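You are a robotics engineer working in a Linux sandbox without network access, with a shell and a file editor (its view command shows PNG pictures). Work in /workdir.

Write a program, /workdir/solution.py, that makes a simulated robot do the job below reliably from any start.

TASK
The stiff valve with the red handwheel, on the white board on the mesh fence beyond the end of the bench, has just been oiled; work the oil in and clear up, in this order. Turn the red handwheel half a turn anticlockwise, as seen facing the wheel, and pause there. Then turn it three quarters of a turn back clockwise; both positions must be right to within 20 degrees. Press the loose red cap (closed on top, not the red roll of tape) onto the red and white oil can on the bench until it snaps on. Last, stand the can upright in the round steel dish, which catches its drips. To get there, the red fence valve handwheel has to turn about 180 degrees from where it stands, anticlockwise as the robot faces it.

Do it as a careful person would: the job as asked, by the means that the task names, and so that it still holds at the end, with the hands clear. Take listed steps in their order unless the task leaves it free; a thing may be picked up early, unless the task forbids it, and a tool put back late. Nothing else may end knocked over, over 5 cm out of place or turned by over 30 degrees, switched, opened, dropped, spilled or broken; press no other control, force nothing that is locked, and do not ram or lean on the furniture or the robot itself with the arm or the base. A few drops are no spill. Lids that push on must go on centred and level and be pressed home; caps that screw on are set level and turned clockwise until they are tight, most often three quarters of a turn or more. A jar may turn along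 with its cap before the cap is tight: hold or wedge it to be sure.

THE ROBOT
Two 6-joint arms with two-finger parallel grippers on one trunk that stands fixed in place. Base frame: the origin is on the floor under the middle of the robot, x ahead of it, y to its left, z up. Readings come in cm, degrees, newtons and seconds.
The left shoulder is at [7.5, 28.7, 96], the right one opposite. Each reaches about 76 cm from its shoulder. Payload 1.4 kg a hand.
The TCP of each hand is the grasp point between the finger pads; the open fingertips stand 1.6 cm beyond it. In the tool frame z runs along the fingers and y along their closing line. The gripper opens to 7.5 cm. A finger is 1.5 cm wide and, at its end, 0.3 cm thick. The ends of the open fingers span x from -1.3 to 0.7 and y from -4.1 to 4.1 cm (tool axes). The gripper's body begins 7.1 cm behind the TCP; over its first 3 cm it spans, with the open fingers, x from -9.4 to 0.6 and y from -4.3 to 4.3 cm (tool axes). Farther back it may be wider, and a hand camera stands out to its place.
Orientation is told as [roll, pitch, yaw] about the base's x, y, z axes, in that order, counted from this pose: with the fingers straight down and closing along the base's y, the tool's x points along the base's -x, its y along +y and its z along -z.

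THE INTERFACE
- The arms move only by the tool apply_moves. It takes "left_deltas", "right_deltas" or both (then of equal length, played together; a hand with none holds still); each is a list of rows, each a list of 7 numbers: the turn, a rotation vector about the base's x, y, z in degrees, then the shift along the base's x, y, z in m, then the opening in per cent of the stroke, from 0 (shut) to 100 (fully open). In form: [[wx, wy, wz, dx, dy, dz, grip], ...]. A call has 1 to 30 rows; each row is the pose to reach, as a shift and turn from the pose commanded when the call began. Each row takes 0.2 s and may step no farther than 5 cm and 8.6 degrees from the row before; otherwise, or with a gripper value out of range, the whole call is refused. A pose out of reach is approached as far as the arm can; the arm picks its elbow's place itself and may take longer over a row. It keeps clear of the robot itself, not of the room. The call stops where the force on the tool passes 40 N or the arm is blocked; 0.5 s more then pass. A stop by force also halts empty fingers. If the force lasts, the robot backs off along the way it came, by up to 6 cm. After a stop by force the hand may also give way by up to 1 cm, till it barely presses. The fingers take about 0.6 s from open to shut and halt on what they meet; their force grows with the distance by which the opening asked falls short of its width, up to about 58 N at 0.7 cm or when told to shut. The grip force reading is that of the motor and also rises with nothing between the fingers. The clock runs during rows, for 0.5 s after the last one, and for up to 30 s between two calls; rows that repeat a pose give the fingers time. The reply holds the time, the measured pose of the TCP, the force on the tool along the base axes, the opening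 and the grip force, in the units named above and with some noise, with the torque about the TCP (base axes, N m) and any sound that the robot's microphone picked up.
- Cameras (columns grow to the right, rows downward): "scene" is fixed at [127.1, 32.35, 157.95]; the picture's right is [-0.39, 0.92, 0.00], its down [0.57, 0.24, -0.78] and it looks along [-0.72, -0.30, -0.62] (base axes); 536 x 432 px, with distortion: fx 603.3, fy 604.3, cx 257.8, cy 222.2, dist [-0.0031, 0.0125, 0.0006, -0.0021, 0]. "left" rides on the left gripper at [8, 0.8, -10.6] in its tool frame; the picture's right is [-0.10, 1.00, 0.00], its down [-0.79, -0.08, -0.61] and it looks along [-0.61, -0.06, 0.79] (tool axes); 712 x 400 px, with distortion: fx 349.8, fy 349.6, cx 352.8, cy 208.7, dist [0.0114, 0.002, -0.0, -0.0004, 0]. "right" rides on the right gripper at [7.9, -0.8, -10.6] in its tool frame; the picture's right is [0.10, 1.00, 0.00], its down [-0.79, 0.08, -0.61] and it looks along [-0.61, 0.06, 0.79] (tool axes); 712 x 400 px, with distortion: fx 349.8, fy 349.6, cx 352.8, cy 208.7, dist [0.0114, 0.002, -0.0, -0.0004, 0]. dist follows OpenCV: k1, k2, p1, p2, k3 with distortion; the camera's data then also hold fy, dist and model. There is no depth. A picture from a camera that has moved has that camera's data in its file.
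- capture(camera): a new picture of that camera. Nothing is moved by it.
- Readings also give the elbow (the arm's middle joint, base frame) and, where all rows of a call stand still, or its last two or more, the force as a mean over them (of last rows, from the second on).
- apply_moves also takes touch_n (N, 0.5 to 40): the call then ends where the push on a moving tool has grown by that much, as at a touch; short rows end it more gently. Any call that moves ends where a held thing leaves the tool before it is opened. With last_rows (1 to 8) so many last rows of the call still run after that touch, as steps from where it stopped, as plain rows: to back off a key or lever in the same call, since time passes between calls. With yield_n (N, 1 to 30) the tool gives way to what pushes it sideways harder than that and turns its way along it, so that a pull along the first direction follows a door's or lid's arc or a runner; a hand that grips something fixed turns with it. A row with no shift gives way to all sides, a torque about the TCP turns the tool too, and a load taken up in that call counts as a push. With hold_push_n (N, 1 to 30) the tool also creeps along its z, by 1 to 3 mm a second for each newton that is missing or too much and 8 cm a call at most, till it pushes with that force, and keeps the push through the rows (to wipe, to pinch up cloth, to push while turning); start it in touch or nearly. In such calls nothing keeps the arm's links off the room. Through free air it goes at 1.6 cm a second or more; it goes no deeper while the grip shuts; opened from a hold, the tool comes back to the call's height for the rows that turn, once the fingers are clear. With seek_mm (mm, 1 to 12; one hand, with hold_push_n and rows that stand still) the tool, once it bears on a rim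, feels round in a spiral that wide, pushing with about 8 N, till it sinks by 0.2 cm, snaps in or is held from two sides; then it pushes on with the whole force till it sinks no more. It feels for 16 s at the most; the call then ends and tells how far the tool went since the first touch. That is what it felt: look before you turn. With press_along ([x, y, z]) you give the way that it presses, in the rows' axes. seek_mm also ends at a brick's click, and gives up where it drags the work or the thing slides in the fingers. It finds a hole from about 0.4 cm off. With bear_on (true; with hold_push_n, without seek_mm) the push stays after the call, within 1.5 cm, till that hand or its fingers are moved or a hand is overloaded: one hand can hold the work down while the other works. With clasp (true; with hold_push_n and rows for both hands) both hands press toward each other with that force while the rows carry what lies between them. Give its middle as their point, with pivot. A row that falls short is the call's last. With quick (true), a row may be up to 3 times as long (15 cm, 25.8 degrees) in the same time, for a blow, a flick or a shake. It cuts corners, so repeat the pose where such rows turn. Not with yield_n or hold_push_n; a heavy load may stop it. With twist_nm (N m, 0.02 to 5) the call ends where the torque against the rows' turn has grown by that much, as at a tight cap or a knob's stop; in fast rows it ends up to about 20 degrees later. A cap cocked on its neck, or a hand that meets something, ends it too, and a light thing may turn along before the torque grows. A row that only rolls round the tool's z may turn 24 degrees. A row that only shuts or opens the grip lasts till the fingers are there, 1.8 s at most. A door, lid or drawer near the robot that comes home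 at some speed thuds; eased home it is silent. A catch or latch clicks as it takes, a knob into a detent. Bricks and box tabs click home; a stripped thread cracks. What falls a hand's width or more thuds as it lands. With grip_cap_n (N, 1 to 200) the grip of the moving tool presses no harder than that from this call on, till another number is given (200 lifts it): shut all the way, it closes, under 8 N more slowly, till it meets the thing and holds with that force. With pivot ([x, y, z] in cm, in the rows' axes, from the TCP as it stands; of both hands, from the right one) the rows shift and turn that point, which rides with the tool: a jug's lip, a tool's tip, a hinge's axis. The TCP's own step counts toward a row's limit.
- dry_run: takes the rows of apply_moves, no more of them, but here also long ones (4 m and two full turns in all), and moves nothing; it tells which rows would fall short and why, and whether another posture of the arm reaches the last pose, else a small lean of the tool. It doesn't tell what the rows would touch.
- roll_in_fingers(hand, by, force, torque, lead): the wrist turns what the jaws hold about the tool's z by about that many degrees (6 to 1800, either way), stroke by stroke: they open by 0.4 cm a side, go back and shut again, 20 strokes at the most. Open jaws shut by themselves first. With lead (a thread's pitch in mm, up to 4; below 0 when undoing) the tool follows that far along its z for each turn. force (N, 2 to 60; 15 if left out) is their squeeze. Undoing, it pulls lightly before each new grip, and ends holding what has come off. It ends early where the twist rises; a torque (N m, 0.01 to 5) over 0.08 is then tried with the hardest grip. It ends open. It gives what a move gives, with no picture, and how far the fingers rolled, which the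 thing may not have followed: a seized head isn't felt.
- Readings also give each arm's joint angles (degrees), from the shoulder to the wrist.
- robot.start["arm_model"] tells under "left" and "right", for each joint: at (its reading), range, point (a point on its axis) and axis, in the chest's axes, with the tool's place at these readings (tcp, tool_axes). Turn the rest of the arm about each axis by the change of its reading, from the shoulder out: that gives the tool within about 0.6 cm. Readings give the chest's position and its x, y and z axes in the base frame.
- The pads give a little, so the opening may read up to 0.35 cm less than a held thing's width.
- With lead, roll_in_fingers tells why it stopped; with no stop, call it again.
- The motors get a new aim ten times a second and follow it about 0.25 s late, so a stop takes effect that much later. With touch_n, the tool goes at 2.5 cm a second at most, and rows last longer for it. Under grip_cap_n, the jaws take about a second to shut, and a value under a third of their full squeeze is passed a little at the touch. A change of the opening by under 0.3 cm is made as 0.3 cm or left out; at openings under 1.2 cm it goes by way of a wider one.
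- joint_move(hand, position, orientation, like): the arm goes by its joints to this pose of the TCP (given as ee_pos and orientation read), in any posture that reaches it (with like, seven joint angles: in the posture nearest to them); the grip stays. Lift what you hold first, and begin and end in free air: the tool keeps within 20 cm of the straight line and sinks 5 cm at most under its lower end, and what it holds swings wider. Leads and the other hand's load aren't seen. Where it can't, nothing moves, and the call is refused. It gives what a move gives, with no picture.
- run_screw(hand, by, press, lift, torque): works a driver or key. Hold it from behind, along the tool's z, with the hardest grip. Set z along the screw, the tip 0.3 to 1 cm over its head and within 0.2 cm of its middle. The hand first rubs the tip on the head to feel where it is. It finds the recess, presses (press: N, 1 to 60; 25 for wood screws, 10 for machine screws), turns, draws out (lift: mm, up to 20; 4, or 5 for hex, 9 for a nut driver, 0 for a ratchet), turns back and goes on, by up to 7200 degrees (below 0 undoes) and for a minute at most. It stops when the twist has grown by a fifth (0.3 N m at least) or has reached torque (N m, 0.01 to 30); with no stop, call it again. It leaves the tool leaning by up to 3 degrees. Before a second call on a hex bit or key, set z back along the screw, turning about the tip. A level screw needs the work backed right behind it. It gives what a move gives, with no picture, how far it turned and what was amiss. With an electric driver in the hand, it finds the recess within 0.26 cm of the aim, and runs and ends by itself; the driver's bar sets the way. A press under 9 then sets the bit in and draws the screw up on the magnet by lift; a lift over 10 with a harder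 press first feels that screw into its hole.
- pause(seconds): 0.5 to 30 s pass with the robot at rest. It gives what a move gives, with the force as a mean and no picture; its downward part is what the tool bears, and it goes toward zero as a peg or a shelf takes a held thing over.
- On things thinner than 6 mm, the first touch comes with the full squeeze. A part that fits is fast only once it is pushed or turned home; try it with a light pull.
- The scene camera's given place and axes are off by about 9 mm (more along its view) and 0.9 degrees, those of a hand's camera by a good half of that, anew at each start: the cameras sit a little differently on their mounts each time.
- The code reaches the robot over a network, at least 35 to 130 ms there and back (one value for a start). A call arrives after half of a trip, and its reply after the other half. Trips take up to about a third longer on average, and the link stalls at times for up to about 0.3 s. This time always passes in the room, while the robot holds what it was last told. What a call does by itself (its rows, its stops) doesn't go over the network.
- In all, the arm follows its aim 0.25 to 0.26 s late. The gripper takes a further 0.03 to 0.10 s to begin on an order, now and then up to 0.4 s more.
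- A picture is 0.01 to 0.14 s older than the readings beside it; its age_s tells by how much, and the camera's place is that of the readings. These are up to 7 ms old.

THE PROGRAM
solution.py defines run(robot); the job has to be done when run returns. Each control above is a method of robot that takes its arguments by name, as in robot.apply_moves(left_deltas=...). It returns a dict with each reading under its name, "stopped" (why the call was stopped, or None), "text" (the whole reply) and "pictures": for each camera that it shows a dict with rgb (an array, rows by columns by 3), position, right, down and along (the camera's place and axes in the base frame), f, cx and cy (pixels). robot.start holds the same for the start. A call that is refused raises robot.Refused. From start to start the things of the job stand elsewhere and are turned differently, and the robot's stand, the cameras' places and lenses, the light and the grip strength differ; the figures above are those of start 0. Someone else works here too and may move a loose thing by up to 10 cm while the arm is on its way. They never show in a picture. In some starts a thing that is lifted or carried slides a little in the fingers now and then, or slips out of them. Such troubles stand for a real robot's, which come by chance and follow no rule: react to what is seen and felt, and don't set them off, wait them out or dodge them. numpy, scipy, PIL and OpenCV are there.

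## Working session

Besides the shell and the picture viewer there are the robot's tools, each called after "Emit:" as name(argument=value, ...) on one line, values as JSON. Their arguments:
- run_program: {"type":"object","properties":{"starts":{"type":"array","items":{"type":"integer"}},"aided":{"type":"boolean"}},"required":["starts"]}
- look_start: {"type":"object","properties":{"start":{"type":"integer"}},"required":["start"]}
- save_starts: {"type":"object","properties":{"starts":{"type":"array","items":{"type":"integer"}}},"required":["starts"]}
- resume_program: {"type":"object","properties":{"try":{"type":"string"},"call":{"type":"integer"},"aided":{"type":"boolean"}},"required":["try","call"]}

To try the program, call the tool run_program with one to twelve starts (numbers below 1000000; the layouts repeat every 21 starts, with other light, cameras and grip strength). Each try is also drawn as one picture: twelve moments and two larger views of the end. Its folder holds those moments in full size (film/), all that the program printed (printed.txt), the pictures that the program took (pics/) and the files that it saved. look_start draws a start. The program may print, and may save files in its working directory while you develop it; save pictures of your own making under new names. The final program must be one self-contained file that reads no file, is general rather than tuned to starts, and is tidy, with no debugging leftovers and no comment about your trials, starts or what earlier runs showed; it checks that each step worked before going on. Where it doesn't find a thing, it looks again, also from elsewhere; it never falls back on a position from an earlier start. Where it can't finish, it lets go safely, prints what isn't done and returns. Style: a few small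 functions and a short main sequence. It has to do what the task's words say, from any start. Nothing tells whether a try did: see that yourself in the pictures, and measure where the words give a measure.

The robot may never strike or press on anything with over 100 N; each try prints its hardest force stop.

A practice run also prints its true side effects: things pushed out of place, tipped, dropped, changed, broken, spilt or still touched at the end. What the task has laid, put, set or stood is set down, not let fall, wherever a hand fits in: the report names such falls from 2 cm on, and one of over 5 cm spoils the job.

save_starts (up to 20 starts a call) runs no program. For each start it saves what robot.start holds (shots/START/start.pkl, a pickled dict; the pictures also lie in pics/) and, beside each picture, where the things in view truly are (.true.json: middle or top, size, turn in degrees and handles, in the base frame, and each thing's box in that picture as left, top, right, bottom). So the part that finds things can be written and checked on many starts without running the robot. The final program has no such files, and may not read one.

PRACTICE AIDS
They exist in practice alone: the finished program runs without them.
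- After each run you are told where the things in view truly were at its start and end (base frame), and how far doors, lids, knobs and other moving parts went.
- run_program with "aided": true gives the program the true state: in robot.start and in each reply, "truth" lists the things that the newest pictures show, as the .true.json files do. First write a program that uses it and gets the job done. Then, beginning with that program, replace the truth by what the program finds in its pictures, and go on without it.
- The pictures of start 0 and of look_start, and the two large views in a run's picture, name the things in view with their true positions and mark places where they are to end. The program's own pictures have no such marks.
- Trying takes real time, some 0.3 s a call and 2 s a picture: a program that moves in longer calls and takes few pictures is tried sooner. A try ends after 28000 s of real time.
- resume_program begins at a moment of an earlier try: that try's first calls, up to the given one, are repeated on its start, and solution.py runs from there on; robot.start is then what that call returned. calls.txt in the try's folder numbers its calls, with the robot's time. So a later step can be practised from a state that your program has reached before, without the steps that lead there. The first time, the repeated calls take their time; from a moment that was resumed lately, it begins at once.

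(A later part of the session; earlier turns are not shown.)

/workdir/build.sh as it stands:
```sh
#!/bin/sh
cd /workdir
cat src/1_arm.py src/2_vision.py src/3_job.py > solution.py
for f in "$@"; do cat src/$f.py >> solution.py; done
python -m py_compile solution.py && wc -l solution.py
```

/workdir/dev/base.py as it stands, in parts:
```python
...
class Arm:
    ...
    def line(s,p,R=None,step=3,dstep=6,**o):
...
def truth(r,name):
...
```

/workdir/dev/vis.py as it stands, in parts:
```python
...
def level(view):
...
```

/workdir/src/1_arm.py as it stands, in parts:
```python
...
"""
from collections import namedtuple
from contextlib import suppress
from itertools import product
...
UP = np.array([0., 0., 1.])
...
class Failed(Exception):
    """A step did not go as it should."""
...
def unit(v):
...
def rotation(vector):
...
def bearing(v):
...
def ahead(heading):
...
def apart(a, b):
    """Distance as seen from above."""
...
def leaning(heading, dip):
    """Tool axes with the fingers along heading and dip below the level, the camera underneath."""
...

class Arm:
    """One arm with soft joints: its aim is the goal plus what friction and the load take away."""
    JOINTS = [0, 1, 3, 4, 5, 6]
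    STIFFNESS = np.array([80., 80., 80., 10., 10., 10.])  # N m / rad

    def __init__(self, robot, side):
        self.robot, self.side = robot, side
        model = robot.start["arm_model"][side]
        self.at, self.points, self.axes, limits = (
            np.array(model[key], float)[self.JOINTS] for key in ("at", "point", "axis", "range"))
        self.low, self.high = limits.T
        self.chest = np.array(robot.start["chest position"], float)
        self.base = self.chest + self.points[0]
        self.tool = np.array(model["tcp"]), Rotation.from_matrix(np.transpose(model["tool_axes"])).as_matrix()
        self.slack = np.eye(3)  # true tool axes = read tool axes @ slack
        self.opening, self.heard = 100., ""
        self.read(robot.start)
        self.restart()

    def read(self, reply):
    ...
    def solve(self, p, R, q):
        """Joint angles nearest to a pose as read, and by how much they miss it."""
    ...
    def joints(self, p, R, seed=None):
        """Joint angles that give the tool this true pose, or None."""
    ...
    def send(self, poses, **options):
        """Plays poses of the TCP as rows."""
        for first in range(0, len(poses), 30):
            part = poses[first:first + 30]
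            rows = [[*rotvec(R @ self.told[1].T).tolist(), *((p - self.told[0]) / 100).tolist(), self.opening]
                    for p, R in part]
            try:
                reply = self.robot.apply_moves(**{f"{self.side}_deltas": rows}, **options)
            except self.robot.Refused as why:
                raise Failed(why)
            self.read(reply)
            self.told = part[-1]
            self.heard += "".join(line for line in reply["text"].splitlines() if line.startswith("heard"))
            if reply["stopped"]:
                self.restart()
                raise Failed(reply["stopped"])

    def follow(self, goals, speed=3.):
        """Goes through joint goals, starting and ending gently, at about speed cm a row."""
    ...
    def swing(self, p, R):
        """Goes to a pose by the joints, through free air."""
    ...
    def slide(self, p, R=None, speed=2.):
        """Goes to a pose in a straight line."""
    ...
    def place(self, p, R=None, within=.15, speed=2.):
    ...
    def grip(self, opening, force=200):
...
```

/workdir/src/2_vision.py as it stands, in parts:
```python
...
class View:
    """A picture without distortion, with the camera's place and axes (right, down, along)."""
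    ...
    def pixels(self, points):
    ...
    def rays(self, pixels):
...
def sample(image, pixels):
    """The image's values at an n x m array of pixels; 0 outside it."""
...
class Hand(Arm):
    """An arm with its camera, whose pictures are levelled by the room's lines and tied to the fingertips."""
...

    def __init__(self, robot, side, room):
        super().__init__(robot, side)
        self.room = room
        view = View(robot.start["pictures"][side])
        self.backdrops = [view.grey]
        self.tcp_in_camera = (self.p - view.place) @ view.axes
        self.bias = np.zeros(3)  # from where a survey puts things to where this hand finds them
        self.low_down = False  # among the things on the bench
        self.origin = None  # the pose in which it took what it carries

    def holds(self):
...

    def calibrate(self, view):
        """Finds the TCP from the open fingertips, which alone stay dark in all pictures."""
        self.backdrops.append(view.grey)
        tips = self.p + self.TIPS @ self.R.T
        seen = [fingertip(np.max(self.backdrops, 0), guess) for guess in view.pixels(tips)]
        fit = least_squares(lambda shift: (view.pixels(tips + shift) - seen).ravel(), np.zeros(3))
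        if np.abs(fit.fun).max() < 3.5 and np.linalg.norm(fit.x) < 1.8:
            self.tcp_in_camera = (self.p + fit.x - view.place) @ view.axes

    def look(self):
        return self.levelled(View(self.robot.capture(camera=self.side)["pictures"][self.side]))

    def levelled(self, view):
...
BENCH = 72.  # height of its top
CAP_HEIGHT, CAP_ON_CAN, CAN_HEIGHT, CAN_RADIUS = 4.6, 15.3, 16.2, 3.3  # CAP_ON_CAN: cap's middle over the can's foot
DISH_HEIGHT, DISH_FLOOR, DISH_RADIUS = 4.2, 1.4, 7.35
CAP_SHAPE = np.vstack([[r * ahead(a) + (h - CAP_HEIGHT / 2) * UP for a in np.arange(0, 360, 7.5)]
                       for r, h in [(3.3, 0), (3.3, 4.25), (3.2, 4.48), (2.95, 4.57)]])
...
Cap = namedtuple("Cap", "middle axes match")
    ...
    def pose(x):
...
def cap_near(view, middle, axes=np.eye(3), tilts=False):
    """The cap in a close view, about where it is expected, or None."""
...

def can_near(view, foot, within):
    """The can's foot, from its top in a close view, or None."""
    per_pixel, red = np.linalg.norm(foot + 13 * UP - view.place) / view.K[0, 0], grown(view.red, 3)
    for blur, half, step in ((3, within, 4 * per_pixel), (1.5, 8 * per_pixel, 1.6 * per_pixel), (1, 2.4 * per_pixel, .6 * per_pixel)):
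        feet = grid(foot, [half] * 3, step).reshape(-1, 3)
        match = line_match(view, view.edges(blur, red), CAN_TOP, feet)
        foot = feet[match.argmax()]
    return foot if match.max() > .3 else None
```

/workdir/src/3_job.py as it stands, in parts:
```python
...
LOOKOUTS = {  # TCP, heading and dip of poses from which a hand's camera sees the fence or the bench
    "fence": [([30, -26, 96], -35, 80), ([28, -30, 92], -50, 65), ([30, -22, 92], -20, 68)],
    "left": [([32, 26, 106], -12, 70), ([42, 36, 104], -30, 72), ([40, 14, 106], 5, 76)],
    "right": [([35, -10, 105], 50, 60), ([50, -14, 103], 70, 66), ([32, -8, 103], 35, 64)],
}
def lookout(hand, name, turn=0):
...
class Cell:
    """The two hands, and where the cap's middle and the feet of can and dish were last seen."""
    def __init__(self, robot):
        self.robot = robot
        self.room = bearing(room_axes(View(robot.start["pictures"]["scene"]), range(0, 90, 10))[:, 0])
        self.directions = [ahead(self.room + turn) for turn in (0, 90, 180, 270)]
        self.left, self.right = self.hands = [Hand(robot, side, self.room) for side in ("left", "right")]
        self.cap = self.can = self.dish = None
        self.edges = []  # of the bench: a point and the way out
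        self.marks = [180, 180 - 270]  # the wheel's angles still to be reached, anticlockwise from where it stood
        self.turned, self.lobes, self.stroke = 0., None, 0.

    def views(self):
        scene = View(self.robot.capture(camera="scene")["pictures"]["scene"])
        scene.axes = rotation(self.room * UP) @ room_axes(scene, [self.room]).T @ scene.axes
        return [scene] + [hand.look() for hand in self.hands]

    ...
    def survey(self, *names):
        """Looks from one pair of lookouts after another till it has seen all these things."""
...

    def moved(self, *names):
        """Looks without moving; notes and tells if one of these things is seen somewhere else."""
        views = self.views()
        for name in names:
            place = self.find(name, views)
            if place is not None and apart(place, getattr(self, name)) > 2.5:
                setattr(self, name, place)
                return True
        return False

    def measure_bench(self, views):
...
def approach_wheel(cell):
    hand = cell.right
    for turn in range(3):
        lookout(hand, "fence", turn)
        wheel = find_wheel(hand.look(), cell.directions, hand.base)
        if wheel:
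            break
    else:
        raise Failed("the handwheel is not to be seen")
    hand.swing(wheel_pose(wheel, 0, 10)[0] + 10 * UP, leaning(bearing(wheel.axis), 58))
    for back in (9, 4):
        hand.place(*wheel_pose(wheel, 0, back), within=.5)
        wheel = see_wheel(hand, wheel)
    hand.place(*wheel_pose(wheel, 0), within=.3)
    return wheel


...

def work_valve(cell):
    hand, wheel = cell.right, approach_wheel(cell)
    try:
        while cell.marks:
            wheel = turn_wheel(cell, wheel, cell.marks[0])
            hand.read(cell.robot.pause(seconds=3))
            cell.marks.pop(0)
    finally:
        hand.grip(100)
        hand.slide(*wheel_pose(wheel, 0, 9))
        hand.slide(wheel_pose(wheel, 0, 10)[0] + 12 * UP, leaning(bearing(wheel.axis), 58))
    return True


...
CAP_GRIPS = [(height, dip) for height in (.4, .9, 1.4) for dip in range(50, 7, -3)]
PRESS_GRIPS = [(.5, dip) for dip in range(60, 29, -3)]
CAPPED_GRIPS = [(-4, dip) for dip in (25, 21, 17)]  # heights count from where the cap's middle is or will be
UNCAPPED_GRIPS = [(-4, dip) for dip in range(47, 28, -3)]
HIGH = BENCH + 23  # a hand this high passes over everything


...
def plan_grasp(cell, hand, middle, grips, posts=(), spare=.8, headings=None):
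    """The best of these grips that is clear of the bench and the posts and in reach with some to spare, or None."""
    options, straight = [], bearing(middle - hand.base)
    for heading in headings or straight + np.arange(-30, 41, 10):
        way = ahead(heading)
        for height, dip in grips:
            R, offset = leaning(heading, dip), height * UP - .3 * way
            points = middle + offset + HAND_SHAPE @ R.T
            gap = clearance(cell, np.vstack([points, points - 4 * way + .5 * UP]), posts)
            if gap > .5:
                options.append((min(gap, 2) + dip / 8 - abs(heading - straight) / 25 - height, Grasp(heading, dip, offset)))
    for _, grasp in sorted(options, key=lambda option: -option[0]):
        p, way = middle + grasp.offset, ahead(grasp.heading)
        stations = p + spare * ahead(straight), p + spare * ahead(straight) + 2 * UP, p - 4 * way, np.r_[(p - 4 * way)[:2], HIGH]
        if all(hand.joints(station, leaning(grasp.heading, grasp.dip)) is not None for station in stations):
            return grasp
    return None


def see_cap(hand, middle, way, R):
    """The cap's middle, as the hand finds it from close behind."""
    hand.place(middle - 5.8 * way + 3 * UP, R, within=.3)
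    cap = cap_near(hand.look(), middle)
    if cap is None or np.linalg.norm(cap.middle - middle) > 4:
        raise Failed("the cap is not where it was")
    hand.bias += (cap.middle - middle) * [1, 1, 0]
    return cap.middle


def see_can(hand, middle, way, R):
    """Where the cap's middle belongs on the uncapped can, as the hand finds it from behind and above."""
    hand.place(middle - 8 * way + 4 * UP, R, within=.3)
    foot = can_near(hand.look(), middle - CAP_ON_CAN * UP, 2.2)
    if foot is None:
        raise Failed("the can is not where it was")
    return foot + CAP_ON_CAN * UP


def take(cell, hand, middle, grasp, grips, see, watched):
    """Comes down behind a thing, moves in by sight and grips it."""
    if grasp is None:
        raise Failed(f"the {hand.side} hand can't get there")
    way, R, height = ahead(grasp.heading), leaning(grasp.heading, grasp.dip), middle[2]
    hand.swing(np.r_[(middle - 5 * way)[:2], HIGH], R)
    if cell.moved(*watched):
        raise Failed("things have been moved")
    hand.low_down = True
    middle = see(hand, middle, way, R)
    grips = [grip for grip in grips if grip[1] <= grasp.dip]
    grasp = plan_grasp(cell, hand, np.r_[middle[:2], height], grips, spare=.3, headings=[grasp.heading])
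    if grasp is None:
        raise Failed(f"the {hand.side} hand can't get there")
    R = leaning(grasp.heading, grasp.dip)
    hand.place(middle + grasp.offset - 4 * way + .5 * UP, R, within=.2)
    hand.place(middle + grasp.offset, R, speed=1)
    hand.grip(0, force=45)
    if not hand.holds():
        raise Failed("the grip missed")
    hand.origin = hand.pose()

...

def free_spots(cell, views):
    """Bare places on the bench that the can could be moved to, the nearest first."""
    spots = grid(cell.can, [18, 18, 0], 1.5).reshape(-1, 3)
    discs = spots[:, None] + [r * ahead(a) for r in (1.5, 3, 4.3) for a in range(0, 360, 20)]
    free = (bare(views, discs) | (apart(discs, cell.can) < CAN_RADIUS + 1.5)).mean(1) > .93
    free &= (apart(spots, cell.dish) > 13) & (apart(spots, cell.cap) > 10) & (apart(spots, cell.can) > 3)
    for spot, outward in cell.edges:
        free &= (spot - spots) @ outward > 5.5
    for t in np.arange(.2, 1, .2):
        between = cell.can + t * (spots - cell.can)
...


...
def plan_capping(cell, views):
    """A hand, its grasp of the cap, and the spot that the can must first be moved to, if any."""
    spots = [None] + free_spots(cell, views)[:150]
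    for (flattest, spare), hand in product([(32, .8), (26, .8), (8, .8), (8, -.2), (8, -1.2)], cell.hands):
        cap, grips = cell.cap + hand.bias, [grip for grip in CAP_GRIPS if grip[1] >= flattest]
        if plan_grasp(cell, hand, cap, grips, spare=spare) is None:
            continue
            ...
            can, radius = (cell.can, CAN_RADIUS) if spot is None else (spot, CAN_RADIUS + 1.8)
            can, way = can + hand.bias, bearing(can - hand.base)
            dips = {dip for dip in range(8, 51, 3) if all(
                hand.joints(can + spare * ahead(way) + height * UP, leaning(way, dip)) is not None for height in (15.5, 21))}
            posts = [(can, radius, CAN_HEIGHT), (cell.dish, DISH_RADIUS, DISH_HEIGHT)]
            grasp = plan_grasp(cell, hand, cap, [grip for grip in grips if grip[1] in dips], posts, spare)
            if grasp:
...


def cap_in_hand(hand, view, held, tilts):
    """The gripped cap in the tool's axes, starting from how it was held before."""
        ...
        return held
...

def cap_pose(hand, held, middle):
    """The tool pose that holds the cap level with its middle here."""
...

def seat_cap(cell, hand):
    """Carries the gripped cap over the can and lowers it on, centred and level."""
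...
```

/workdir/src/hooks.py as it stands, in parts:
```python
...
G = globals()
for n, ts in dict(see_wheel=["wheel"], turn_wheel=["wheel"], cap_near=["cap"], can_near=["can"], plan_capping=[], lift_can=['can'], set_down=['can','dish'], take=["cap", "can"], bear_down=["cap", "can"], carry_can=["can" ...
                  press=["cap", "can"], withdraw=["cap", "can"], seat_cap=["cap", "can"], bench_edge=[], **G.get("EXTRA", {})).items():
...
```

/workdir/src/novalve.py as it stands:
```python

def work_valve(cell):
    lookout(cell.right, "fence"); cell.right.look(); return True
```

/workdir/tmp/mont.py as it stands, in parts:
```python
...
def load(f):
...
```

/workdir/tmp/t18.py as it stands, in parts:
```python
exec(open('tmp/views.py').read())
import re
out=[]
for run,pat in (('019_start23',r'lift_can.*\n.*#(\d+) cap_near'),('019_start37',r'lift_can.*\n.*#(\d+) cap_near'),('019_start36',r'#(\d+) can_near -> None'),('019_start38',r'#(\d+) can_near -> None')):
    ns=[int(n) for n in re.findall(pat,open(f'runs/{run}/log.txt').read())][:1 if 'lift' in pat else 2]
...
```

View /workdir/tmp/m.png

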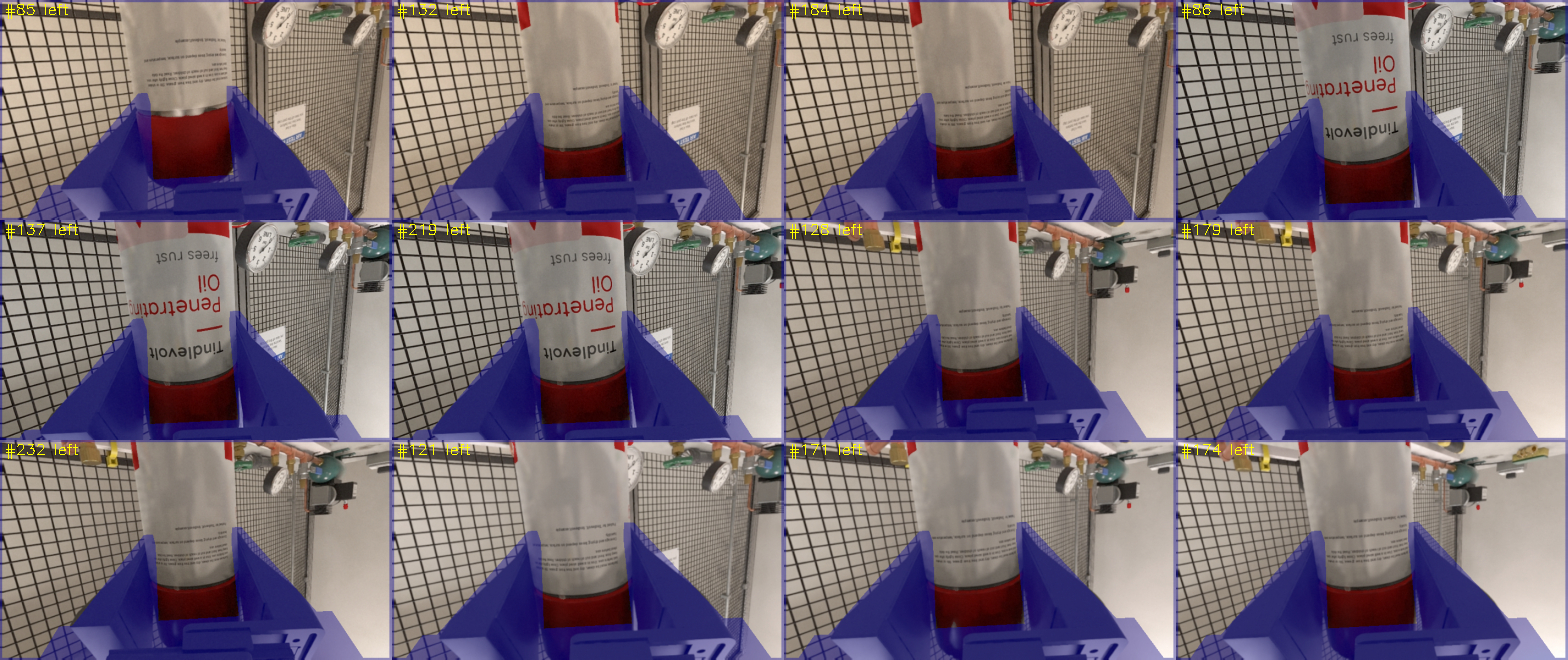

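```bash
cd /workdir; grep -h "find .* None" runs/01[789]_*/log.txt | cut -c1-150; grep -l "find .* None" runs/01[789]_*/log.txt; cat runs/019_start40/printed.txt; grep -B2 -A4 "find .* None" runs/019_start40/log.txt | cut -c1-160 | head -30
```

```text
 100.3 #100 find dish -> None  | cap=[54.9, 43.8, 89.1] can=[54.6, 43.4, 81.9] dish=[53.4, 53.7, 74.1]
 121.9 #119 find cap -> None  | cap=[30.0, 26.7, 104.7] can=[25.0, 27.8, 99.7] dish=[53.5, 54.0, 74.1]
 126.7 #124 find cap -> None  | cap=[40.3, 36.8, 103.0] can=[35.8, 39.4, 98.0] dish=[53.5, 54.0, 74.1]
 133.4 #129 find cap -> None  | cap=[38.2, 13.8, 104.9] can=[33.9, 13.4, 99.1] dish=[53.5, 54.0, 74.1]
 152.8 #141 find cap -> None  | cap=[30.1, 27.1, 104.7] can=[25.4, 28.1, 99.3] dish=[53.5, 54.0, 74.1]
 157.7 #146 find cap -> None  | cap=[40.3, 37.2, 102.9] can=[36.3, 39.4, 97.3] dish=[53.5, 54.0, 74.1]
 164.3 #151 find cap -> None  | cap=[38.2, 14.2, 104.8] can=[33.8, 13.9, 99.1] dish=[53.5, 54.0, 74.1]
 183.3 #163 find cap -> None  | cap=[30.2, 26.9, 104.7] can=[25.8, 27.8, 99.1] dish=[53.5, 54.0, 74.1]
 187.9 #168 find cap -> None  | cap=[40.4, 37.2, 103.1] can=[36.6, 39.3, 97.3] dish=[53.5, 54.0, 74.1]
 194.4 #173 find cap -> None  | cap=[38.0, 14.1, 104.8] can=[34.2, 13.8, 98.7] dish=[53.5, 54.0, 74.1]
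 213.4 #185 find cap -> None  | cap=[30.1, 27.0, 104.8] can=[25.5, 27.9, 99.3] dish=[53.5, 54.0, 74.1]
 218.2 #190 find cap -> None  | cap=[40.3, 37.2, 103.0] can=[36.2, 39.4, 97.5] dish=[53.5, 54.0, 74.1]
 224.8 #195 find cap -> None  | cap=[38.1, 14.1, 105.1] can=[33.8, 13.6, 99.4] dish=[53.5, 54.0, 74.1]
 243.8 #207 find cap -> None  | cap=[30.0, 27.0, 104.9] can=[25.4, 27.9, 99.4] dish=[53.5, 54.0, 74.1]
 248.6 #212 find cap -> None  | cap=[40.3, 37.1, 103.2] can=[36.2, 39.3, 97.7] dish=[53.5, 54.0, 74.1]
 255.0 #217 find cap -> None  | cap=[38.1, 14.2, 105.1] can=[33.6, 13.7, 99.4] dish=[53.5, 54.0, 74.1]
 273.6 #229 find cap -> None  | cap=[30.1, 27.0, 105.0] can=[25.5, 27.9, 99.5] dish=[53.5, 54.0, 74.1]
 278.2 #234 find cap -> None  | cap=[40.2, 37.2, 103.2] can=[36.2, 39.5, 97.6] dish=[53.5, 54.0, 74.1]
 284.5 #239 find cap -> None  | cap=[38.0, 14.2, 105.4] can=[33.6, 13.8, 99.7] dish=[53.5, 54.0, 74.1]
 303.4 #251 find cap -> None  | cap=[30.0, 26.9, 105.2] can=[25.2, 27.9, 99.9] dish=[53.5, 54.0, 74.1]
 308.0 #256 find cap -> None  | cap=[40.3, 37.1, 103.1] can=[37.1, 38.8, 96.9] dish=[53.5, 54.0, 74.1]
 314.2 #261 find cap -> None  | cap=[38.1, 14.1, 105.2] can=[34.5, 13.7, 99.0] dish=[53.5, 54.0, 74.1]
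 219.7 #218 find dish -> None  | cap=[44.2, 31.7, 88.7] can=[44.2, 31.7, 81.5] dish=[43.6, 31.6, 74.1]
 225.1 #224 find dish -> None  | cap=[44.2, 31.7, 88.7] can=[44.2, 31.7, 81.5] dish=[43.6, 31.6, 74.1]
runs/018_start29/log.txt
runs/019_start40/log.txt
Starting over: the can has slid in the fingers.
Starting over: the can has slid in the fingers.
Starting over: the right arm can't reach [ 50. -14. 103.].
Starting over: the right arm can't reach [ 50. -14. 103.].
All done.
 216.4 #213 set_down -> None | l p[38.73 31.44 94.54] w7.49 F[-1.  2. -4.] push0 | can=[44.2, 31.7, 81.5] dish=[43.6, 31.6, 74.1]
 219.7 #218 find cap -> [45.76 32.13 87.3 ]  | cap=[44.2, 31.7, 88.7] can=[44.2, 31.7, 81.5] dish=[43.6, 31.6, 74.1]
 219.7 #218 find dish -> None  | cap=[44.2, 31.7, 88.7] can=[44.2, 31.7, 81.5] dish=[43.6, 31.6, 74.1]
 225.1 #224 find cap -> [45.31 32.01 87.3 ]  | cap=[44.2, 31.7, 88.7] can=[44.2, 31.7, 81.5] dish=[43.6, 31.6, 74.1]
 225.1 #224 find dish -> None  | cap=[44.2, 31.7, 88.7] can=[44.2, 31.7, 81.5] dish=[43.6, 31.6, 74.1]
 230.6 #230 find cap -> [45.35 32.04 87.3 ]  | cap=[44.2, 31.7, 88.7] can=[44.2, 31.7, 81.5] dish=[43.6, 31.6, 74.1]
 230.6 #230 find dish -> [44.29 31.97 72.  ]  | cap=[44.2, 31.7, 88.7] can=[44.2, 31.7, 81.5] dish=[43.6, 31.6, 74.1]
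```

```bash
cd /workdir; cat > tmp/t32.py <<'E'
exec(open('tmp/load.py').read())
exec(open('src/3_job.py').read())
st=pickle.load(open('shots/0/start.pkl','rb'))
class Rb: start=st
H={s:Arm(Rb,s) for s in('left','right')}
print(H['right'].low,H['right'].high)
for name,L in list(LOOKOUTS.items())+[('right',[([44,-16,104],62,66),([46,-14,103],60,66),([46,-18,102],58,64)])]:
    h=H['left' if name=='left' else 'right']
    for p,hd,d in L:
        q=h.joints(np.array(p,float),leaning(hd,d)); print(name,p,hd,d,None if q is None else (q.round(),np.minimum(q-h.low,h.high-q).round()))
E
python3 tmp/t32.py
```

```text
[-148.  -88.    2.  -88.    2. -118.] [173. 118. 175.  88. 178. 118.]
fence [30, -26, 96] -35 80 (array([  7.,  -6., 114.,  65.,  97.,  42.]), array([155.,  82.,  61.,  23.,  81.,  76.]))
fence [28, -30, 92] -50 65 (array([  7., -19., 134.,  51., 111.,  54.]), array([155.,  69.,  41.,  37.,  67.,  64.]))
fence [30, -22, 92] -20 68 (array([ 22., -11., 128.,  46., 104.,  40.]), array([151.,  77.,  47.,  42.,  74.,  78.]))
left [32, 26, 106] -12 70 (array([ 9., -8., 94., 75., 89., -3.]), array([157.,  80.,  81.,  13.,  87., 115.]))
left [42, 36, 104] -30 72 (array([-10.,  17.,  70.,  79.,  78., -39.]), array([138., 101.,  68.,   9.,  76.,  79.]))
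left [40, 14, 106] 5 76 None
right [35, -10, 105] 50 60 (array([ 32.,   2.,  89.,  60.,  81., -15.]), array([141.,  90.,  86.,  28.,  79., 103.]))
right [50, -14, 103] 70 66 None
right [32, -8, 103] 35 64 (array([41.,  1., 93., 60., 93.,  5.]), array([132.,  89.,  82.,  28.,  85., 113.]))
right [44, -16, 104] 62 66 (array([ 18.,  23.,  63.,  76.,  73., -42.]), array([155.,  95.,  61.,  12.,  71.,  76.]))
right [46, -14, 103] 60 66 (array([ 19.,  28.,  57.,  76.,  75., -38.]), array([154.,  90.,  55.,  12.,  73.,  80.]))
right [46, -18, 102] 58 64 (array([ 13.,  23.,  68.,  70.,  72., -41.]), array([160.,  95.,  66.,  18.,  70.,  77.]))
```

```bash
cd /workdir; cp -r src tmp/src_019; python3 - <<'E'
import re
def sub(f,a,b,c=1):
    s=open(f).read(); assert s.count(a)>=1,(f,a); open(f,'w').write(s.replace(a,b) if c==0 else s.replace(a,b,c))
A,V,J='src/1_arm.py','src/2_vision.py','src/3_job.py'
sub(A,'''from collections import namedtuple
''','''import re
from collections import namedtuple
''')
sub(A,'''class Arm:
''','''class Link:
    """Passes calls on to the robot and listens for the cap, which snaps on and pops off."""

    def __init__(self, robot):
        self.robot, self.start, self.snapped = robot, robot.start, False

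    def __call__(self, control, **arguments):
        try:
            reply = getattr(self.robot, control)(**arguments)
        except self.robot.Refused as why:
            raise Failed(why)
        for sound in re.findall("snap|pop", " ".join(re.findall("(?m)^heard.*", reply["text"]))):
            self.snapped = sound == "snap"
        return reply

    def view(self, camera):
        return View(self("capture", camera=camera)["pictures"][camera])


class Arm:
''')
sub(A,'''    def __init__(self, robot, side):
        self.robot, self.side = robot, side
        model = robot.start["arm_model"][side]''','''    def __init__(self, link, side):
        self.link, self.side = link, side
        model = link.start["arm_model"][side]''')
sub(A,'np.array(robot.start["chest position"], float)','np.array(link.start["chest position"], float)')
sub(A,'''        self.opening, self.heard = 100., ""
        self.read(robot.start)''','''        self.opening = 100.
        self.read(link.start)''')
sub(A,'''            try:
                reply = self.robot.apply_moves(**{f"{self.side}_deltas": rows}, **options)
            except self.robot.Refused as why:
                raise Failed(why)
''','''            reply = self.link("apply_moves", **{f"{self.side}_deltas": rows}, **options)
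''')
sub(A,'''            self.heard += "".join(line for line in reply["text"].splitlines() if line.startswith("heard"))
''','')
sub(V,'''    def __init__(self, robot, side, room):
        super().__init__(robot, side)
        self.room = room
        view = View(robot.start["pictures"][side])''','''    def __init__(self, link, side, room):
        super().__init__(link, side)
        self.room = room
        view = View(link.start["pictures"][side])''')
sub(V,'''        return self.levelled(View(self.robot.capture(camera=self.side)["pictures"][self.side]))''','''        return self.levelled(self.link.view(self.side))''')
sub(V,'''    def calibrate(self, view):''','''    def above(self, p):
        """The point over p from which the hand passes over everything on the bench."""
        return np.r_[p[:2], BENCH + 23 + self.bias[2]]

    def calibrate(self, view):''')
sub(V,'''def can_near(''','''def rim_over_tcp(view, tcp):
    """How high over the TCP the cap's rim shows on the can between the fingers."""
    heights, heading = np.arange(-5, 4, .1), bearing(view.tool[:, 2])
    front = np.array([.3 * ahead(heading) - CAN_RADIUS * ahead(heading + a) for a in range(-20, 21, 5)])
    red = sample(view.red, view.pixels(tcp + heights[:, None, None] * UP + front)).mean(1) > .6
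    return heights[np.convolve(red, np.ones(7), "valid").argmax()]


def can_near(''')
s=open(J).read()
s=s.replace('''    "left": [([32, 26, 106], -12, 70), ([42, 36, 104], -30, 72), ([40, 14, 106], 5, 76)],
    "right": [([35, -10, 105], 50, 60), ([50, -14, 103], 70, 66), ([32, -8, 103], 35, 64)],''','''    "left": [([32, 26, 106], -12, 70), ([40, 36, 104], -30, 68), ([34, 16, 104], 8, 70)],
    "right": [([35, -10, 105], 50, 60), ([46, -18, 102], 58, 64), ([32, -8, 103], 35, 64)],''')
s=s.replace('''        self.robot = robot
''','''        self.link = Link(robot)
''').replace('Hand(robot, side, self.room)','Hand(self.link, side, self.room)')
s=s.replace('''        self.turned, self.lobes, self.stroke = 0., None, 0.
''','''        self.turned, self.lobes, self.stroke = 0., None, 0.
        self.in_dish = False
''')
s=s.replace('''View(self.robot.capture(camera="scene")["pictures"]["scene"])''','self.link.view("scene")')
s=s.replace('''    def moved(self, *names):
        """Looks without moving; notes and tells if one of these things is seen somewhere else."""
        views = self.views()
''','''    def moved(self, views, *names):
        """Notes and tells if one of these things is seen somewhere else."""
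''')
s=s.replace('hand.read(cell.robot.pause(seconds=3))','cell.link("pause", seconds=3)')
s=s.replace('''leaning(bearing(wheel.axis), 58))
    return True
''','''leaning(bearing(wheel.axis), 58))
''')
s=s.replace('''HIGH = BENCH + 23  # a hand this high passes over everything
''','')
s=s.replace('''        p, way = middle + grasp.offset, ahead(grasp.heading)
        stations = p + spare * ahead(straight), p + spare * ahead(straight) + 2 * UP, p - 4 * way, np.r_[(p - 4 * way)[:2], HIGH]
''','''        p, way = middle + hand.bias + grasp.offset, ahead(grasp.heading)
        stations = p + spare * ahead(straight), p + spare * ahead(straight) + 2 * UP, p - 4 * way, hand.above(p - 4 * way)
''')
s=s[:s.index('def see_cap(')]+'''def see_cap(hand, middle, way, R):
    """The cap's middle, as the hand finds it from close behind."""
    hand.place(middle - 5.8 * way + 3 * UP, R, within=.3)
    cap = cap_near(hand.look(), middle)
    if cap is None or apart(cap.middle, middle) > 3.5 or abs(cap.middle - middle)[2] > 4:
        raise Failed("the cap is not where it was")
    return cap.middle


def see_can(hand, middle, way, R):
    """Where the cap's middle belongs on the uncapped can, as the hand finds it from behind and above."""
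    hand.place(middle - 8 * way + 4 * UP, R, within=.3)
    foot = can_near(hand.look(), middle - CAP_ON_CAN * UP, 2.5)
    if foot is None:
        raise Failed("the can is not where it was")
    return foot + CAP_ON_CAN * UP


def take(cell, hand, middle, grasp, grips, see, watched):
    """Comes down behind a thing, moves in by sight and grips it."""
    if grasp is None:
        raise Failed(f"the {hand.side} hand can't get there")
    way, R = ahead(grasp.heading), leaning(grasp.heading, grasp.dip)
    hand.swing(hand.above(middle + hand.bias - 5 * way), R)
    if cell.moved(cell.views(), *watched):
        raise Failed("things have been moved")
    hand.low_down = True
    hand.bias = see(hand, middle + hand.bias, way, R) - middle
    grips = [grip for grip in grips if grip[1] <= grasp.dip]
    grasp = plan_grasp(cell, hand, middle, grips, spare=.3, headings=[grasp.heading])
    if grasp is None:
        raise Failed(f"the {hand.side} hand can't get there")
    p, R = middle + hand.bias + grasp.offset, leaning(grasp.heading, grasp.dip)
    hand.place(p - 4 * way + .5 * UP, R, within=.2)
    hand.place(p, R, speed=1)
    hand.grip(0, force=45)
    if not hand.holds():
        raise Failed("the grip missed")
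    hand.origin = hand.p, R


def bear_down(hand, force, done=lambda: False):
    """Lowers the hand step by step till what it holds bears on something with this force."""
    p, R = hand.pose()
    for _ in range(70):
        if hand.push >= force or done():
            return
        height = hand.p[2]
        goal = hand.solve(np.r_[p[:2], height], R @ hand.slack.T, hand.goal)[0]
        hand.trim = hand.trim + .3 * (goal - hand.q)
        hand.follow([goal], speed=1)
        hand.push += np.interp(height - hand.p[2], [.1, .5, 1], [max(.7, hand.push / 5), 0, -.5])
        if apart(hand.p, p) > 1.5 or not hand.holds():
            break
    raise Failed("nothing firm is felt underneath")


def set_down(hand):
    bear_down(hand, 2.5)
    withdraw(hand)


def withdraw(hand):
    """Opens the hand, draws it back and raises it over everything on the bench."""
    if hand.push:
        hand.push, hand.trim = 0., np.zeros(6)
        hand.follow([hand.q])
    hand.grip(100)
    p, R = hand.pose()
    p = p - 6 * R[:, 2]
    hand.slide(p, speed=1.5)
    hand.slide(np.maximum(p, hand.above(p)))
    hand.low_down, hand.origin = False, None


# ---------------------------------------------------------------- the can

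def take_can(cell, grips, see):
    hand, middle = cell.left, cell.can + CAP_ON_CAN * UP
    grasp = plan_grasp(cell, hand, middle, grips, [(cell.dish, DISH_RADIUS, DISH_HEIGHT)])
    take(cell, hand, middle, grasp, grips, see, ["can"])
    hand.push = -2.5  # bears the can's weight


def carry_can(cell, foot):
    """Moves the left hand's can, upright, till its foot is here."""
    hand, (p, R) = cell.left, cell.left.origin
    turn = bearing(foot - hand.base) - bearing(cell.can - hand.base)
    hand.place(p + foot - cell.can, rotation(turn * UP) @ R, within=.5)
    if not hand.holds():
        raise Failed("the can has slipped out")


def shift_can(cell, spot):
    take_can(cell, UNCAPPED_GRIPS, see_can)
    for foot in (cell.can + 2.5 * UP, spot + 2.5 * UP, spot + .8 * UP):
        carry_can(cell, foot)
    set_down(cell.left)


def carry_to_dish(cell):
    """Brings the gripped can just over the dish's floor; stops short of the rim if the can slides."""
    hand, foot = cell.left, cell.can
    for _ in range(6):
        carry_can(cell, foot + (DISH_HEIGHT + 2) * UP)
        views = cell.views()
        if rim_over_tcp(views[1], hand.p) < .5:
            return
        cell.moved(views, "dish")
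        if apart(foot, cell.dish) < 1:
            return carry_can(cell, foot + (DISH_FLOOR + 1) * UP)
        foot = cell.dish + 12 * (apart(foot, cell.dish) > 16) * unit(foot - cell.dish)
    raise Failed("the dish doesn't stay in one place")


'''+s[s.index('def free_spots('):s.index('def cap_in_hand(')].replace('''        cap, grips = cell.cap + hand.bias, [grip for grip in CAP_GRIPS if grip[1] >= flattest]
        if plan_grasp(cell, hand, cap, grips, spare=spare) is None:''','''        grips = [grip for grip in CAP_GRIPS if grip[1] >= flattest]
        if plan_grasp(cell, hand, cell.cap, grips, spare=spare) is None:''').replace('''            can, way = can + hand.bias, bearing(can - hand.base)
            dips = {dip for dip in range(8, 51, 3) if all(
                hand.joints(can + spare * ahead(way) + height * UP, leaning(way, dip)) is not None for height in (15.5, 21))}
''','''            way = bearing(can - hand.base)
            dips = {dip for dip in range(8, 51, 3) if all(
                hand.joints(can + hand.bias + spare * ahead(way) + height * UP, leaning(way, dip)) is not None
                for height in (15.5, 21))}
''').replace('plan_grasp(cell, hand, cap, [grip','plan_grasp(cell, hand, cell.cap, [grip')+s[s.index('def cap_in_hand('):s.index('def seat_cap(')]+'''def sighting_pose(hand, view, held, can):
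    """The tool pose from which the can's top shows in the strip of the picture that the gripped cap leaves free."""
    corners = view.pixels(hand.p + (held.middle + CAP_SHAPE @ held.axes.T) @ view.tool.T)
    sight = unit(view.rays([corners[:, 0].mean(), .55 * corners[:, 1].min()]))
    R = cap_pose(hand, held, can)[1]
    return can + 13.2 * UP - R @ ((view.place + 25 * sight - hand.p) @ view.tool * [1, 0, 1]), R


def lift_cap(cell, hand):
    """Raises the gripped cap over everything; gives its pose in the tool's axes and a view of it."""
    (p, R), tool = hand.pose(), hand.R @ hand.slack
    held = Cap((cell.cap + hand.bias - hand.p) @ tool * [1, 0, 1], tool.T, 0)
    hand.slide(p + 2 * UP)
    hand.slide(hand.above(p - 4 * ahead(bearing(R[:, 2]))))
    view = hand.look()
    return cap_in_hand(hand, view, held, tilts=True), view


def sight_can(cell, hand, held, view):
    """Carries the cap to just behind the can; gives the cap's pose in the tool's axes and the can's foot."""
    for rise in (0, 1.5, -1.5, 0):
        p, R = sighting_pose(hand, view, held, cell.can + hand.bias)
        if apart(hand.p, p) > 2:
            hand.slide(hand.above(p), R)
        if cell.moved(cell.views(), "can"):
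            hand.slide(hand.above(p))
            continue
        hand.place(p + rise * UP, R, within=.6)
        view = hand.look()
        held, can = cap_in_hand(hand, view, held, tilts=True), can_near(view, cell.can + hand.bias, 2.5)
        if can is not None:
            return held, can
    raise Failed("the can is not where it was")


def seat_cap(hand, held, can):
    """Brings the gripped cap over the can's foot and lowers it on, centred and level."""
    p, R = cap_pose(hand, held, can + 20.5 * UP)
    if hand.p[2] < p[2]:
        hand.slide(np.r_[hand.pose()[0][:2], p[2]], R)
    hand.place(p, R, within=.5)
    hand.place(*cap_pose(hand, held, can + 17.8 * UP), within=.25, speed=1.2)
    view = hand.look()
    held, seen = cap_in_hand(hand, view, held, tilts=False), can_near(view, can, .5)
    can = can if seen is None else seen
    hand.place(*cap_pose(hand, held, can + 17 * UP))
    bear_down(hand, 4)
    if abs(hand.p[2] - cap_pose(hand, held, can + CAP_ON_CAN * UP)[0][2]) > 1.2:
        raise Failed("the cap doesn't sit on the can")


def press(hand):
    """Pushes harder and harder, till the cap is heard to snap on or the wrist can do no more."""
    hand.origin = None
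    with suppress(Failed):
        bear_down(hand, 25, done=lambda: hand.link.snapped)
    withdraw(hand)


# ---------------------------------------------------------------- the job

def cap_can(cell):
    """Makes room for the hand, or else puts the cap on, or else presses it home."""
    views, hand = cell.survey("cap", "can", "dish"), cell.left
    if cell.cap[2] > BENCH + 10:
        take(cell, hand, cell.cap, plan_grasp(cell, hand, cell.cap, PRESS_GRIPS), PRESS_GRIPS, see_cap, ["can"])
    else:
        cell.measure_bench(views)
        hand, grasp, spot = plan_capping(cell, views)
        if spot is not None:
            return shift_can(cell, spot)
        take(cell, hand, cell.cap, grasp, CAP_GRIPS, see_cap, ["cap", "can"])
        seat_cap(hand, *sight_can(cell, hand, *lift_cap(cell, hand)))
    press(hand)


def stand_in_dish(cell):
    """Sees that the capped can stands in the dish, or else stands it there."""
    cell.survey("cap", "dish")
    if cell.cap[2] < BENCH + 10:
        cell.link.snapped = False
        raise Failed("the cap has come off")
    cell.can = cell.cap - CAP_ON_CAN * UP
    cell.in_dish = apart(cell.can, cell.dish) < 4
    if not cell.in_dish:
        take_can(cell, CAPPED_GRIPS, see_cap)
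        carry_to_dish(cell)
        set_down(cell.left)


def put_back(hand):
    """Stands what the hand carries where it was taken from."""
    p, R = hand.origin
    way = ahead(bearing(R[:, 2]))
    if apart(hand.p, p) > 2:
        hand.push, hand.trim = min(hand.push, 0), np.zeros(6)
        hand.slide(hand.above(hand.pose()[0]))
        hand.slide(hand.above(p - 4 * way), R)
        hand.place(p - way + 4 * UP, within=.4)
    set_down(hand)


def let_go(hand):
    """Frees the hand in the gentlest way that works and takes it away from the things on the bench."""
    for way_out in (put_back, set_down, withdraw):
        if hand.low_down and (way_out is withdraw or hand.holds() and hand.origin):
            with suppress(Failed):
                way_out(hand)


def open_steps(cell):
    steps = [("turning the handwheel", work_valve, not cell.marks),
             ("capping the can", cap_can, cell.link.snapped),
             ("standing the can in the dish", stand_in_dish, cell.in_dish)]
    return {name: step for name, step, done in steps if not done}


def run(robot):
    cell = Cell(robot)
    for _ in range(16):
        for step in list(open_steps(cell).values())[:1]:
            try:
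                step(cell)
            except (Failed, ValueError, cv2.error) as why:
                print(f"Starting over: {why}.")
                for hand in cell.hands:
                    let_go(hand)
    print("Not done: " + ", ".join(open_steps(cell)) if open_steps(cell) else "All done.")
'''
open(J,'w').write(s)
sub('src/hooks.py',"lift_can=['can']","take_can=['can'], rim_over_tcp=['can'], sighting_pose=[]")
open('src/novalve.py','w').write('''
def work_valve(cell):
    lookout(cell.right, "fence"); cell.right.look(); cell.marks = []
''')
E
cat > tmp/t33.py <<'E'
exec(open('tmp/views.py').read())
for run in sorted(glob.glob('runs/019_*')):
    o=[]
    for v in views(run[5:]):
        if 6<v.width<7 and v.side=='left' and v.truth['can']['centre'][2]>83 and v.truth['cap']['centre'][2]>88: o.append(round(rim_over_tcp(v,v.p),1))
    print(run,o)
E
python3 tmp/t33.py; sed -i 's/,(.right.,\[(\[44.*\])\]/]/' tmp/t32.py; python3 tmp/t32.py | head -10
```

```text
runs/019_start23 [np.float64(1.7), np.float64(1.6), np.float64(1.8), np.float64(1.3), np.float64(1.6), np.float64(1.6), np.float64(-0.5), np.float64(1.9)]
runs/019_start29 [np.float64(1.8), np.float64(1.8), np.float64(1.8), np.float64(1.7), np.float64(1.7)]
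runs/019_start35 [np.float64(1.8), np.float64(1.7), np.float64(1.6), np.float64(1.7), np.float64(1.8), np.float64(1.8), np.float64(1.6), np.float64(1.8)]
runs/019_start36 [np.float64(1.7), np.float64(1.8), np.float64(1.7), np.float64(1.8), np.float64(1.8), np.float64(1.7), np.float64(1.7)]
runs/019_start37 [np.float64(1.6), np.float64(1.7), np.float64(1.8), np.float64(1.7), np.float64(1.6), np.float64(1.9), np.float64(1.7), np.float64(1.8)]
runs/019_start38 []
runs/019_start39 [np.float64(2.0), np.float64(1.7), np.float64(1.7), np.float64(1.7), np.float64(1.9), np.float64(1.7), np.float64(1.8), np.float64(1.7)]
runs/019_start40 [np.float64(-0.3), np.float64(1.8), np.float64(1.7), np.float64(1.7)]
runs/019_start41 [np.float64(2.0), np.float64(1.6), np.float64(1.5)]
[-148.  -88.    2.  -88.    2. -118.] [173. 118. 175.  88. 178. 118.]
fence [30, -26, 96] -35 80 (array([  7.,  -6., 114.,  65.,  97.,  42.]), array([155.,  82.,  61.,  23.,  81.,  76.]))
fence [28, -30, 92] -50 65 (array([  7., -19., 134.,  51., 111.,  54.]), array([155.,  69.,  41.,  37.,  67.,  64.]))
fence [30, -22, 92] -20 68 (array([ 22., -11., 128.,  46., 104.,  40.]), array([151.,  77.,  47.,  42.,  74.,  78.]))
left [32, 26, 106] -12 70 (array([ 9., -8., 94., 75., 89., -3.]), array([157.,  80.,  81.,  13.,  87., 115.]))
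left [40, 36, 104] -30 68 (array([-12.,   9.,  80.,  74.,  75., -40.]), array([136.,  97.,  78.,  14.,  73.,  78.]))
left [34, 16, 104] 8 70 (array([ 28.,   3.,  87.,  73., 102.,  35.]), array([145.,  91.,  85.,  15.,  76.,  83.]))
right [35, -10, 105] 50 60 (array([ 32.,   2.,  89.,  60.,  81., -15.]), array([141.,  90.,  86.,  28.,  79., 103.]))
right [46, -18, 102] 58 64 (array([ 13.,  23.,  68.,  70.,  72., -41.]), array([160.,  95.,  66.,  18.,  70.,  77.]))
right [32, -8, 103] 35 64 (array([41.,  1., 93., 60., 93.,  5.]), array([132.,  89.,  82.,  28.,  85., 113.]))
```

```bash
cd /workdir; ./build.sh novalve hooks
```

```text
1149 solution.py
```

Emit:
run_program(starts=[38,36,29], aided=true)

```text
start 38: the program ran to its end; ended at 211 s after 177 calls; force stops 1, the hardest at 40 N; side effects: none; picture: runs/020_start38/film.png
truly, at the start (base frame, cm): red fence valve handwheel middle [48.0, -38.4, 68.4], turned to 360.0 degrees (shut 0.0, open 1440.0); penetrating oil can middle [65.3, 12.0, 80.1], turned -120.0 degrees; steel parts dish middle [51.7, 26.8, 74.1], turned 63.0 degrees; red tie tab middle [59.6, -40.2, 76.9], turned to -0.0 degrees (shut 0.0, open 25.0)
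truly, at the end (base frame, cm): red fence valve handwheel middle [48.0, -38.4, 68.4], turned to 360.0 degrees (shut 0.0, open 1440.0); penetrating oil can middle [51.5, 25.2, 81.5], turned -113.0 degrees; steel parts dish middle [51.7, 26.8, 74.1], turned 63.0 degrees; lid middle [51.5, 25.2, 88.7], turned 143.0 degrees
truly, parts that move: red fence valve handwheel turns from 0 (shut) to 1440 (open) degrees: 360 at the start, 360 to 360 on the way, 360 at the end; red tie tab turns from 0 (shut) to 25 (open) degrees: -0 at the start, -0 to -0 on the way, -0 at the end; green bench valve handwheel turns from 0 (shut) to 1440 (open) degrees: 0 at the start, 0 to 0 on the way, 0 at the end; fittings drawer slides from 0 (shut) to 340 (open) mm: 0 at the start, 0 to 0 on the way, 0 at the end
Starting over: the cap doesn't sit on the can.
Starting over: things have been moved.
Starting over: stopped in row 1 (right hand): the force on the tool passed its limit at 40 N (the readings are from after the stop); the commanded pose is now the measured one.
All done.

start 36: the program ran to its end; ended at 313 s after 307 calls; force stops 0; side effects: none; picture: runs/020_start36/film.png
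truly, at the start (base frame, cm): red fence valve handwheel middle [44.5, -34.8, 68.4], turned to 360.0 degrees (shut 0.0, open 1440.0); penetrating oil can middle [57.6, 21.8, 80.1], turned -131.0 degrees; steel parts dish middle [62.7, 36.3, 74.1], turned -140.0 degrees
truly, at the end (base frame, cm): red fence valve handwheel middle [44.5, -34.8, 68.4], turned to 360.0 degrees (shut 0.0, open 1440.0); penetrating oil can middle [62.8, 36.5, 81.5], turned -112.0 degrees; steel parts dish middle [62.7, 36.3, 74.1], turned -139.0 degrees; lid middle [62.8, 36.5, 88.7], turned 159.0 degrees; red tie tab middle [56.1, -36.6, 76.9], turned to -0.0 degrees (shut 0.0, open 25.0)
truly, parts that move: red fence valve handwheel turns from 0 (shut) to 1440 (open) degrees: 360 at the start, 360 to 360 on the way, 360 at the end; red tie tab turns from 0 (shut) to 25 (open) degrees: -0 at the start, -0 to -0 on the way, -0 at the end; green bench valve handwheel turns from 0 (shut) to 1440 (open) degrees: 0 at the start, 0 to 0 on the way, 0 at the end; fittings drawer slides from 0 (shut) to 340 (open) mm: 0 at the start, 0 to 0 on the way, 0 at the end
Starting over: the can is not where it was.
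Starting over: the cap doesn't sit on the can.
Starting over: stopped in row 1 (left hand): the arm was blocked; the commanded pose is now the measured one.
All done.

start 29: the program ran to its end; ended at 103 s after 101 calls; force stops 0; side effects: none; picture: runs/020_start29/film.png
truly, at the start (base frame, cm): red fence valve handwheel middle [44.5, -27.8, 68.4], turned to 360.0 degrees (shut 0.0, open 1440.0); penetrating oil can middle [63.3, 24.8, 80.1], turned -87.0 degrees; steel parts dish middle [57.1, 37.6, 74.1], turned -45.0 degrees; red tie tab middle [56.1, -29.5, 76.9], turned to -0.0 degrees (shut 0.0, open 25.0)
truly, at the end (base frame, cm): red fence valve handwheel middle [44.5, -27.8, 68.4], turned to 360.0 degrees (shut 0.0, open 1440.0); penetrating oil can middle [56.6, 37.0, 81.5], turned -73.0 degrees; steel parts dish middle [57.1, 37.6, 74.1], turned -45.0 degrees; lid middle [56.6, 37.0, 88.7], turned 150.0 degrees; red tie tab middle [56.1, -29.5, 76.9], turned to -0.0 degrees (shut 0.0, open 25.0)
truly, parts that move: red fence valve handwheel turns from 0 (shut) to 1440 (open) degrees: 360 at the start, 360 to 360 on the way, 360 at the end; red tie tab turns from 0 (shut) to 25 (open) degrees: -0 at the start, -0 to -0 on the way, -0 at the end; yellow cable tie tail turns from 0 (shut) to 30 (open) degrees: -0 at the start, -0 to -0 on the way, -0 at the end; green bench valve handwheel turns from 0 (shut) to 1440 (open) degrees: 0 at the start, 0 to 0 on the way, 0 at the end; fittings drawer slides from 0 (shut) to 340 (open) mm: 0 at the start, 0 to 0 on the way, 0 at the end
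All done.
```

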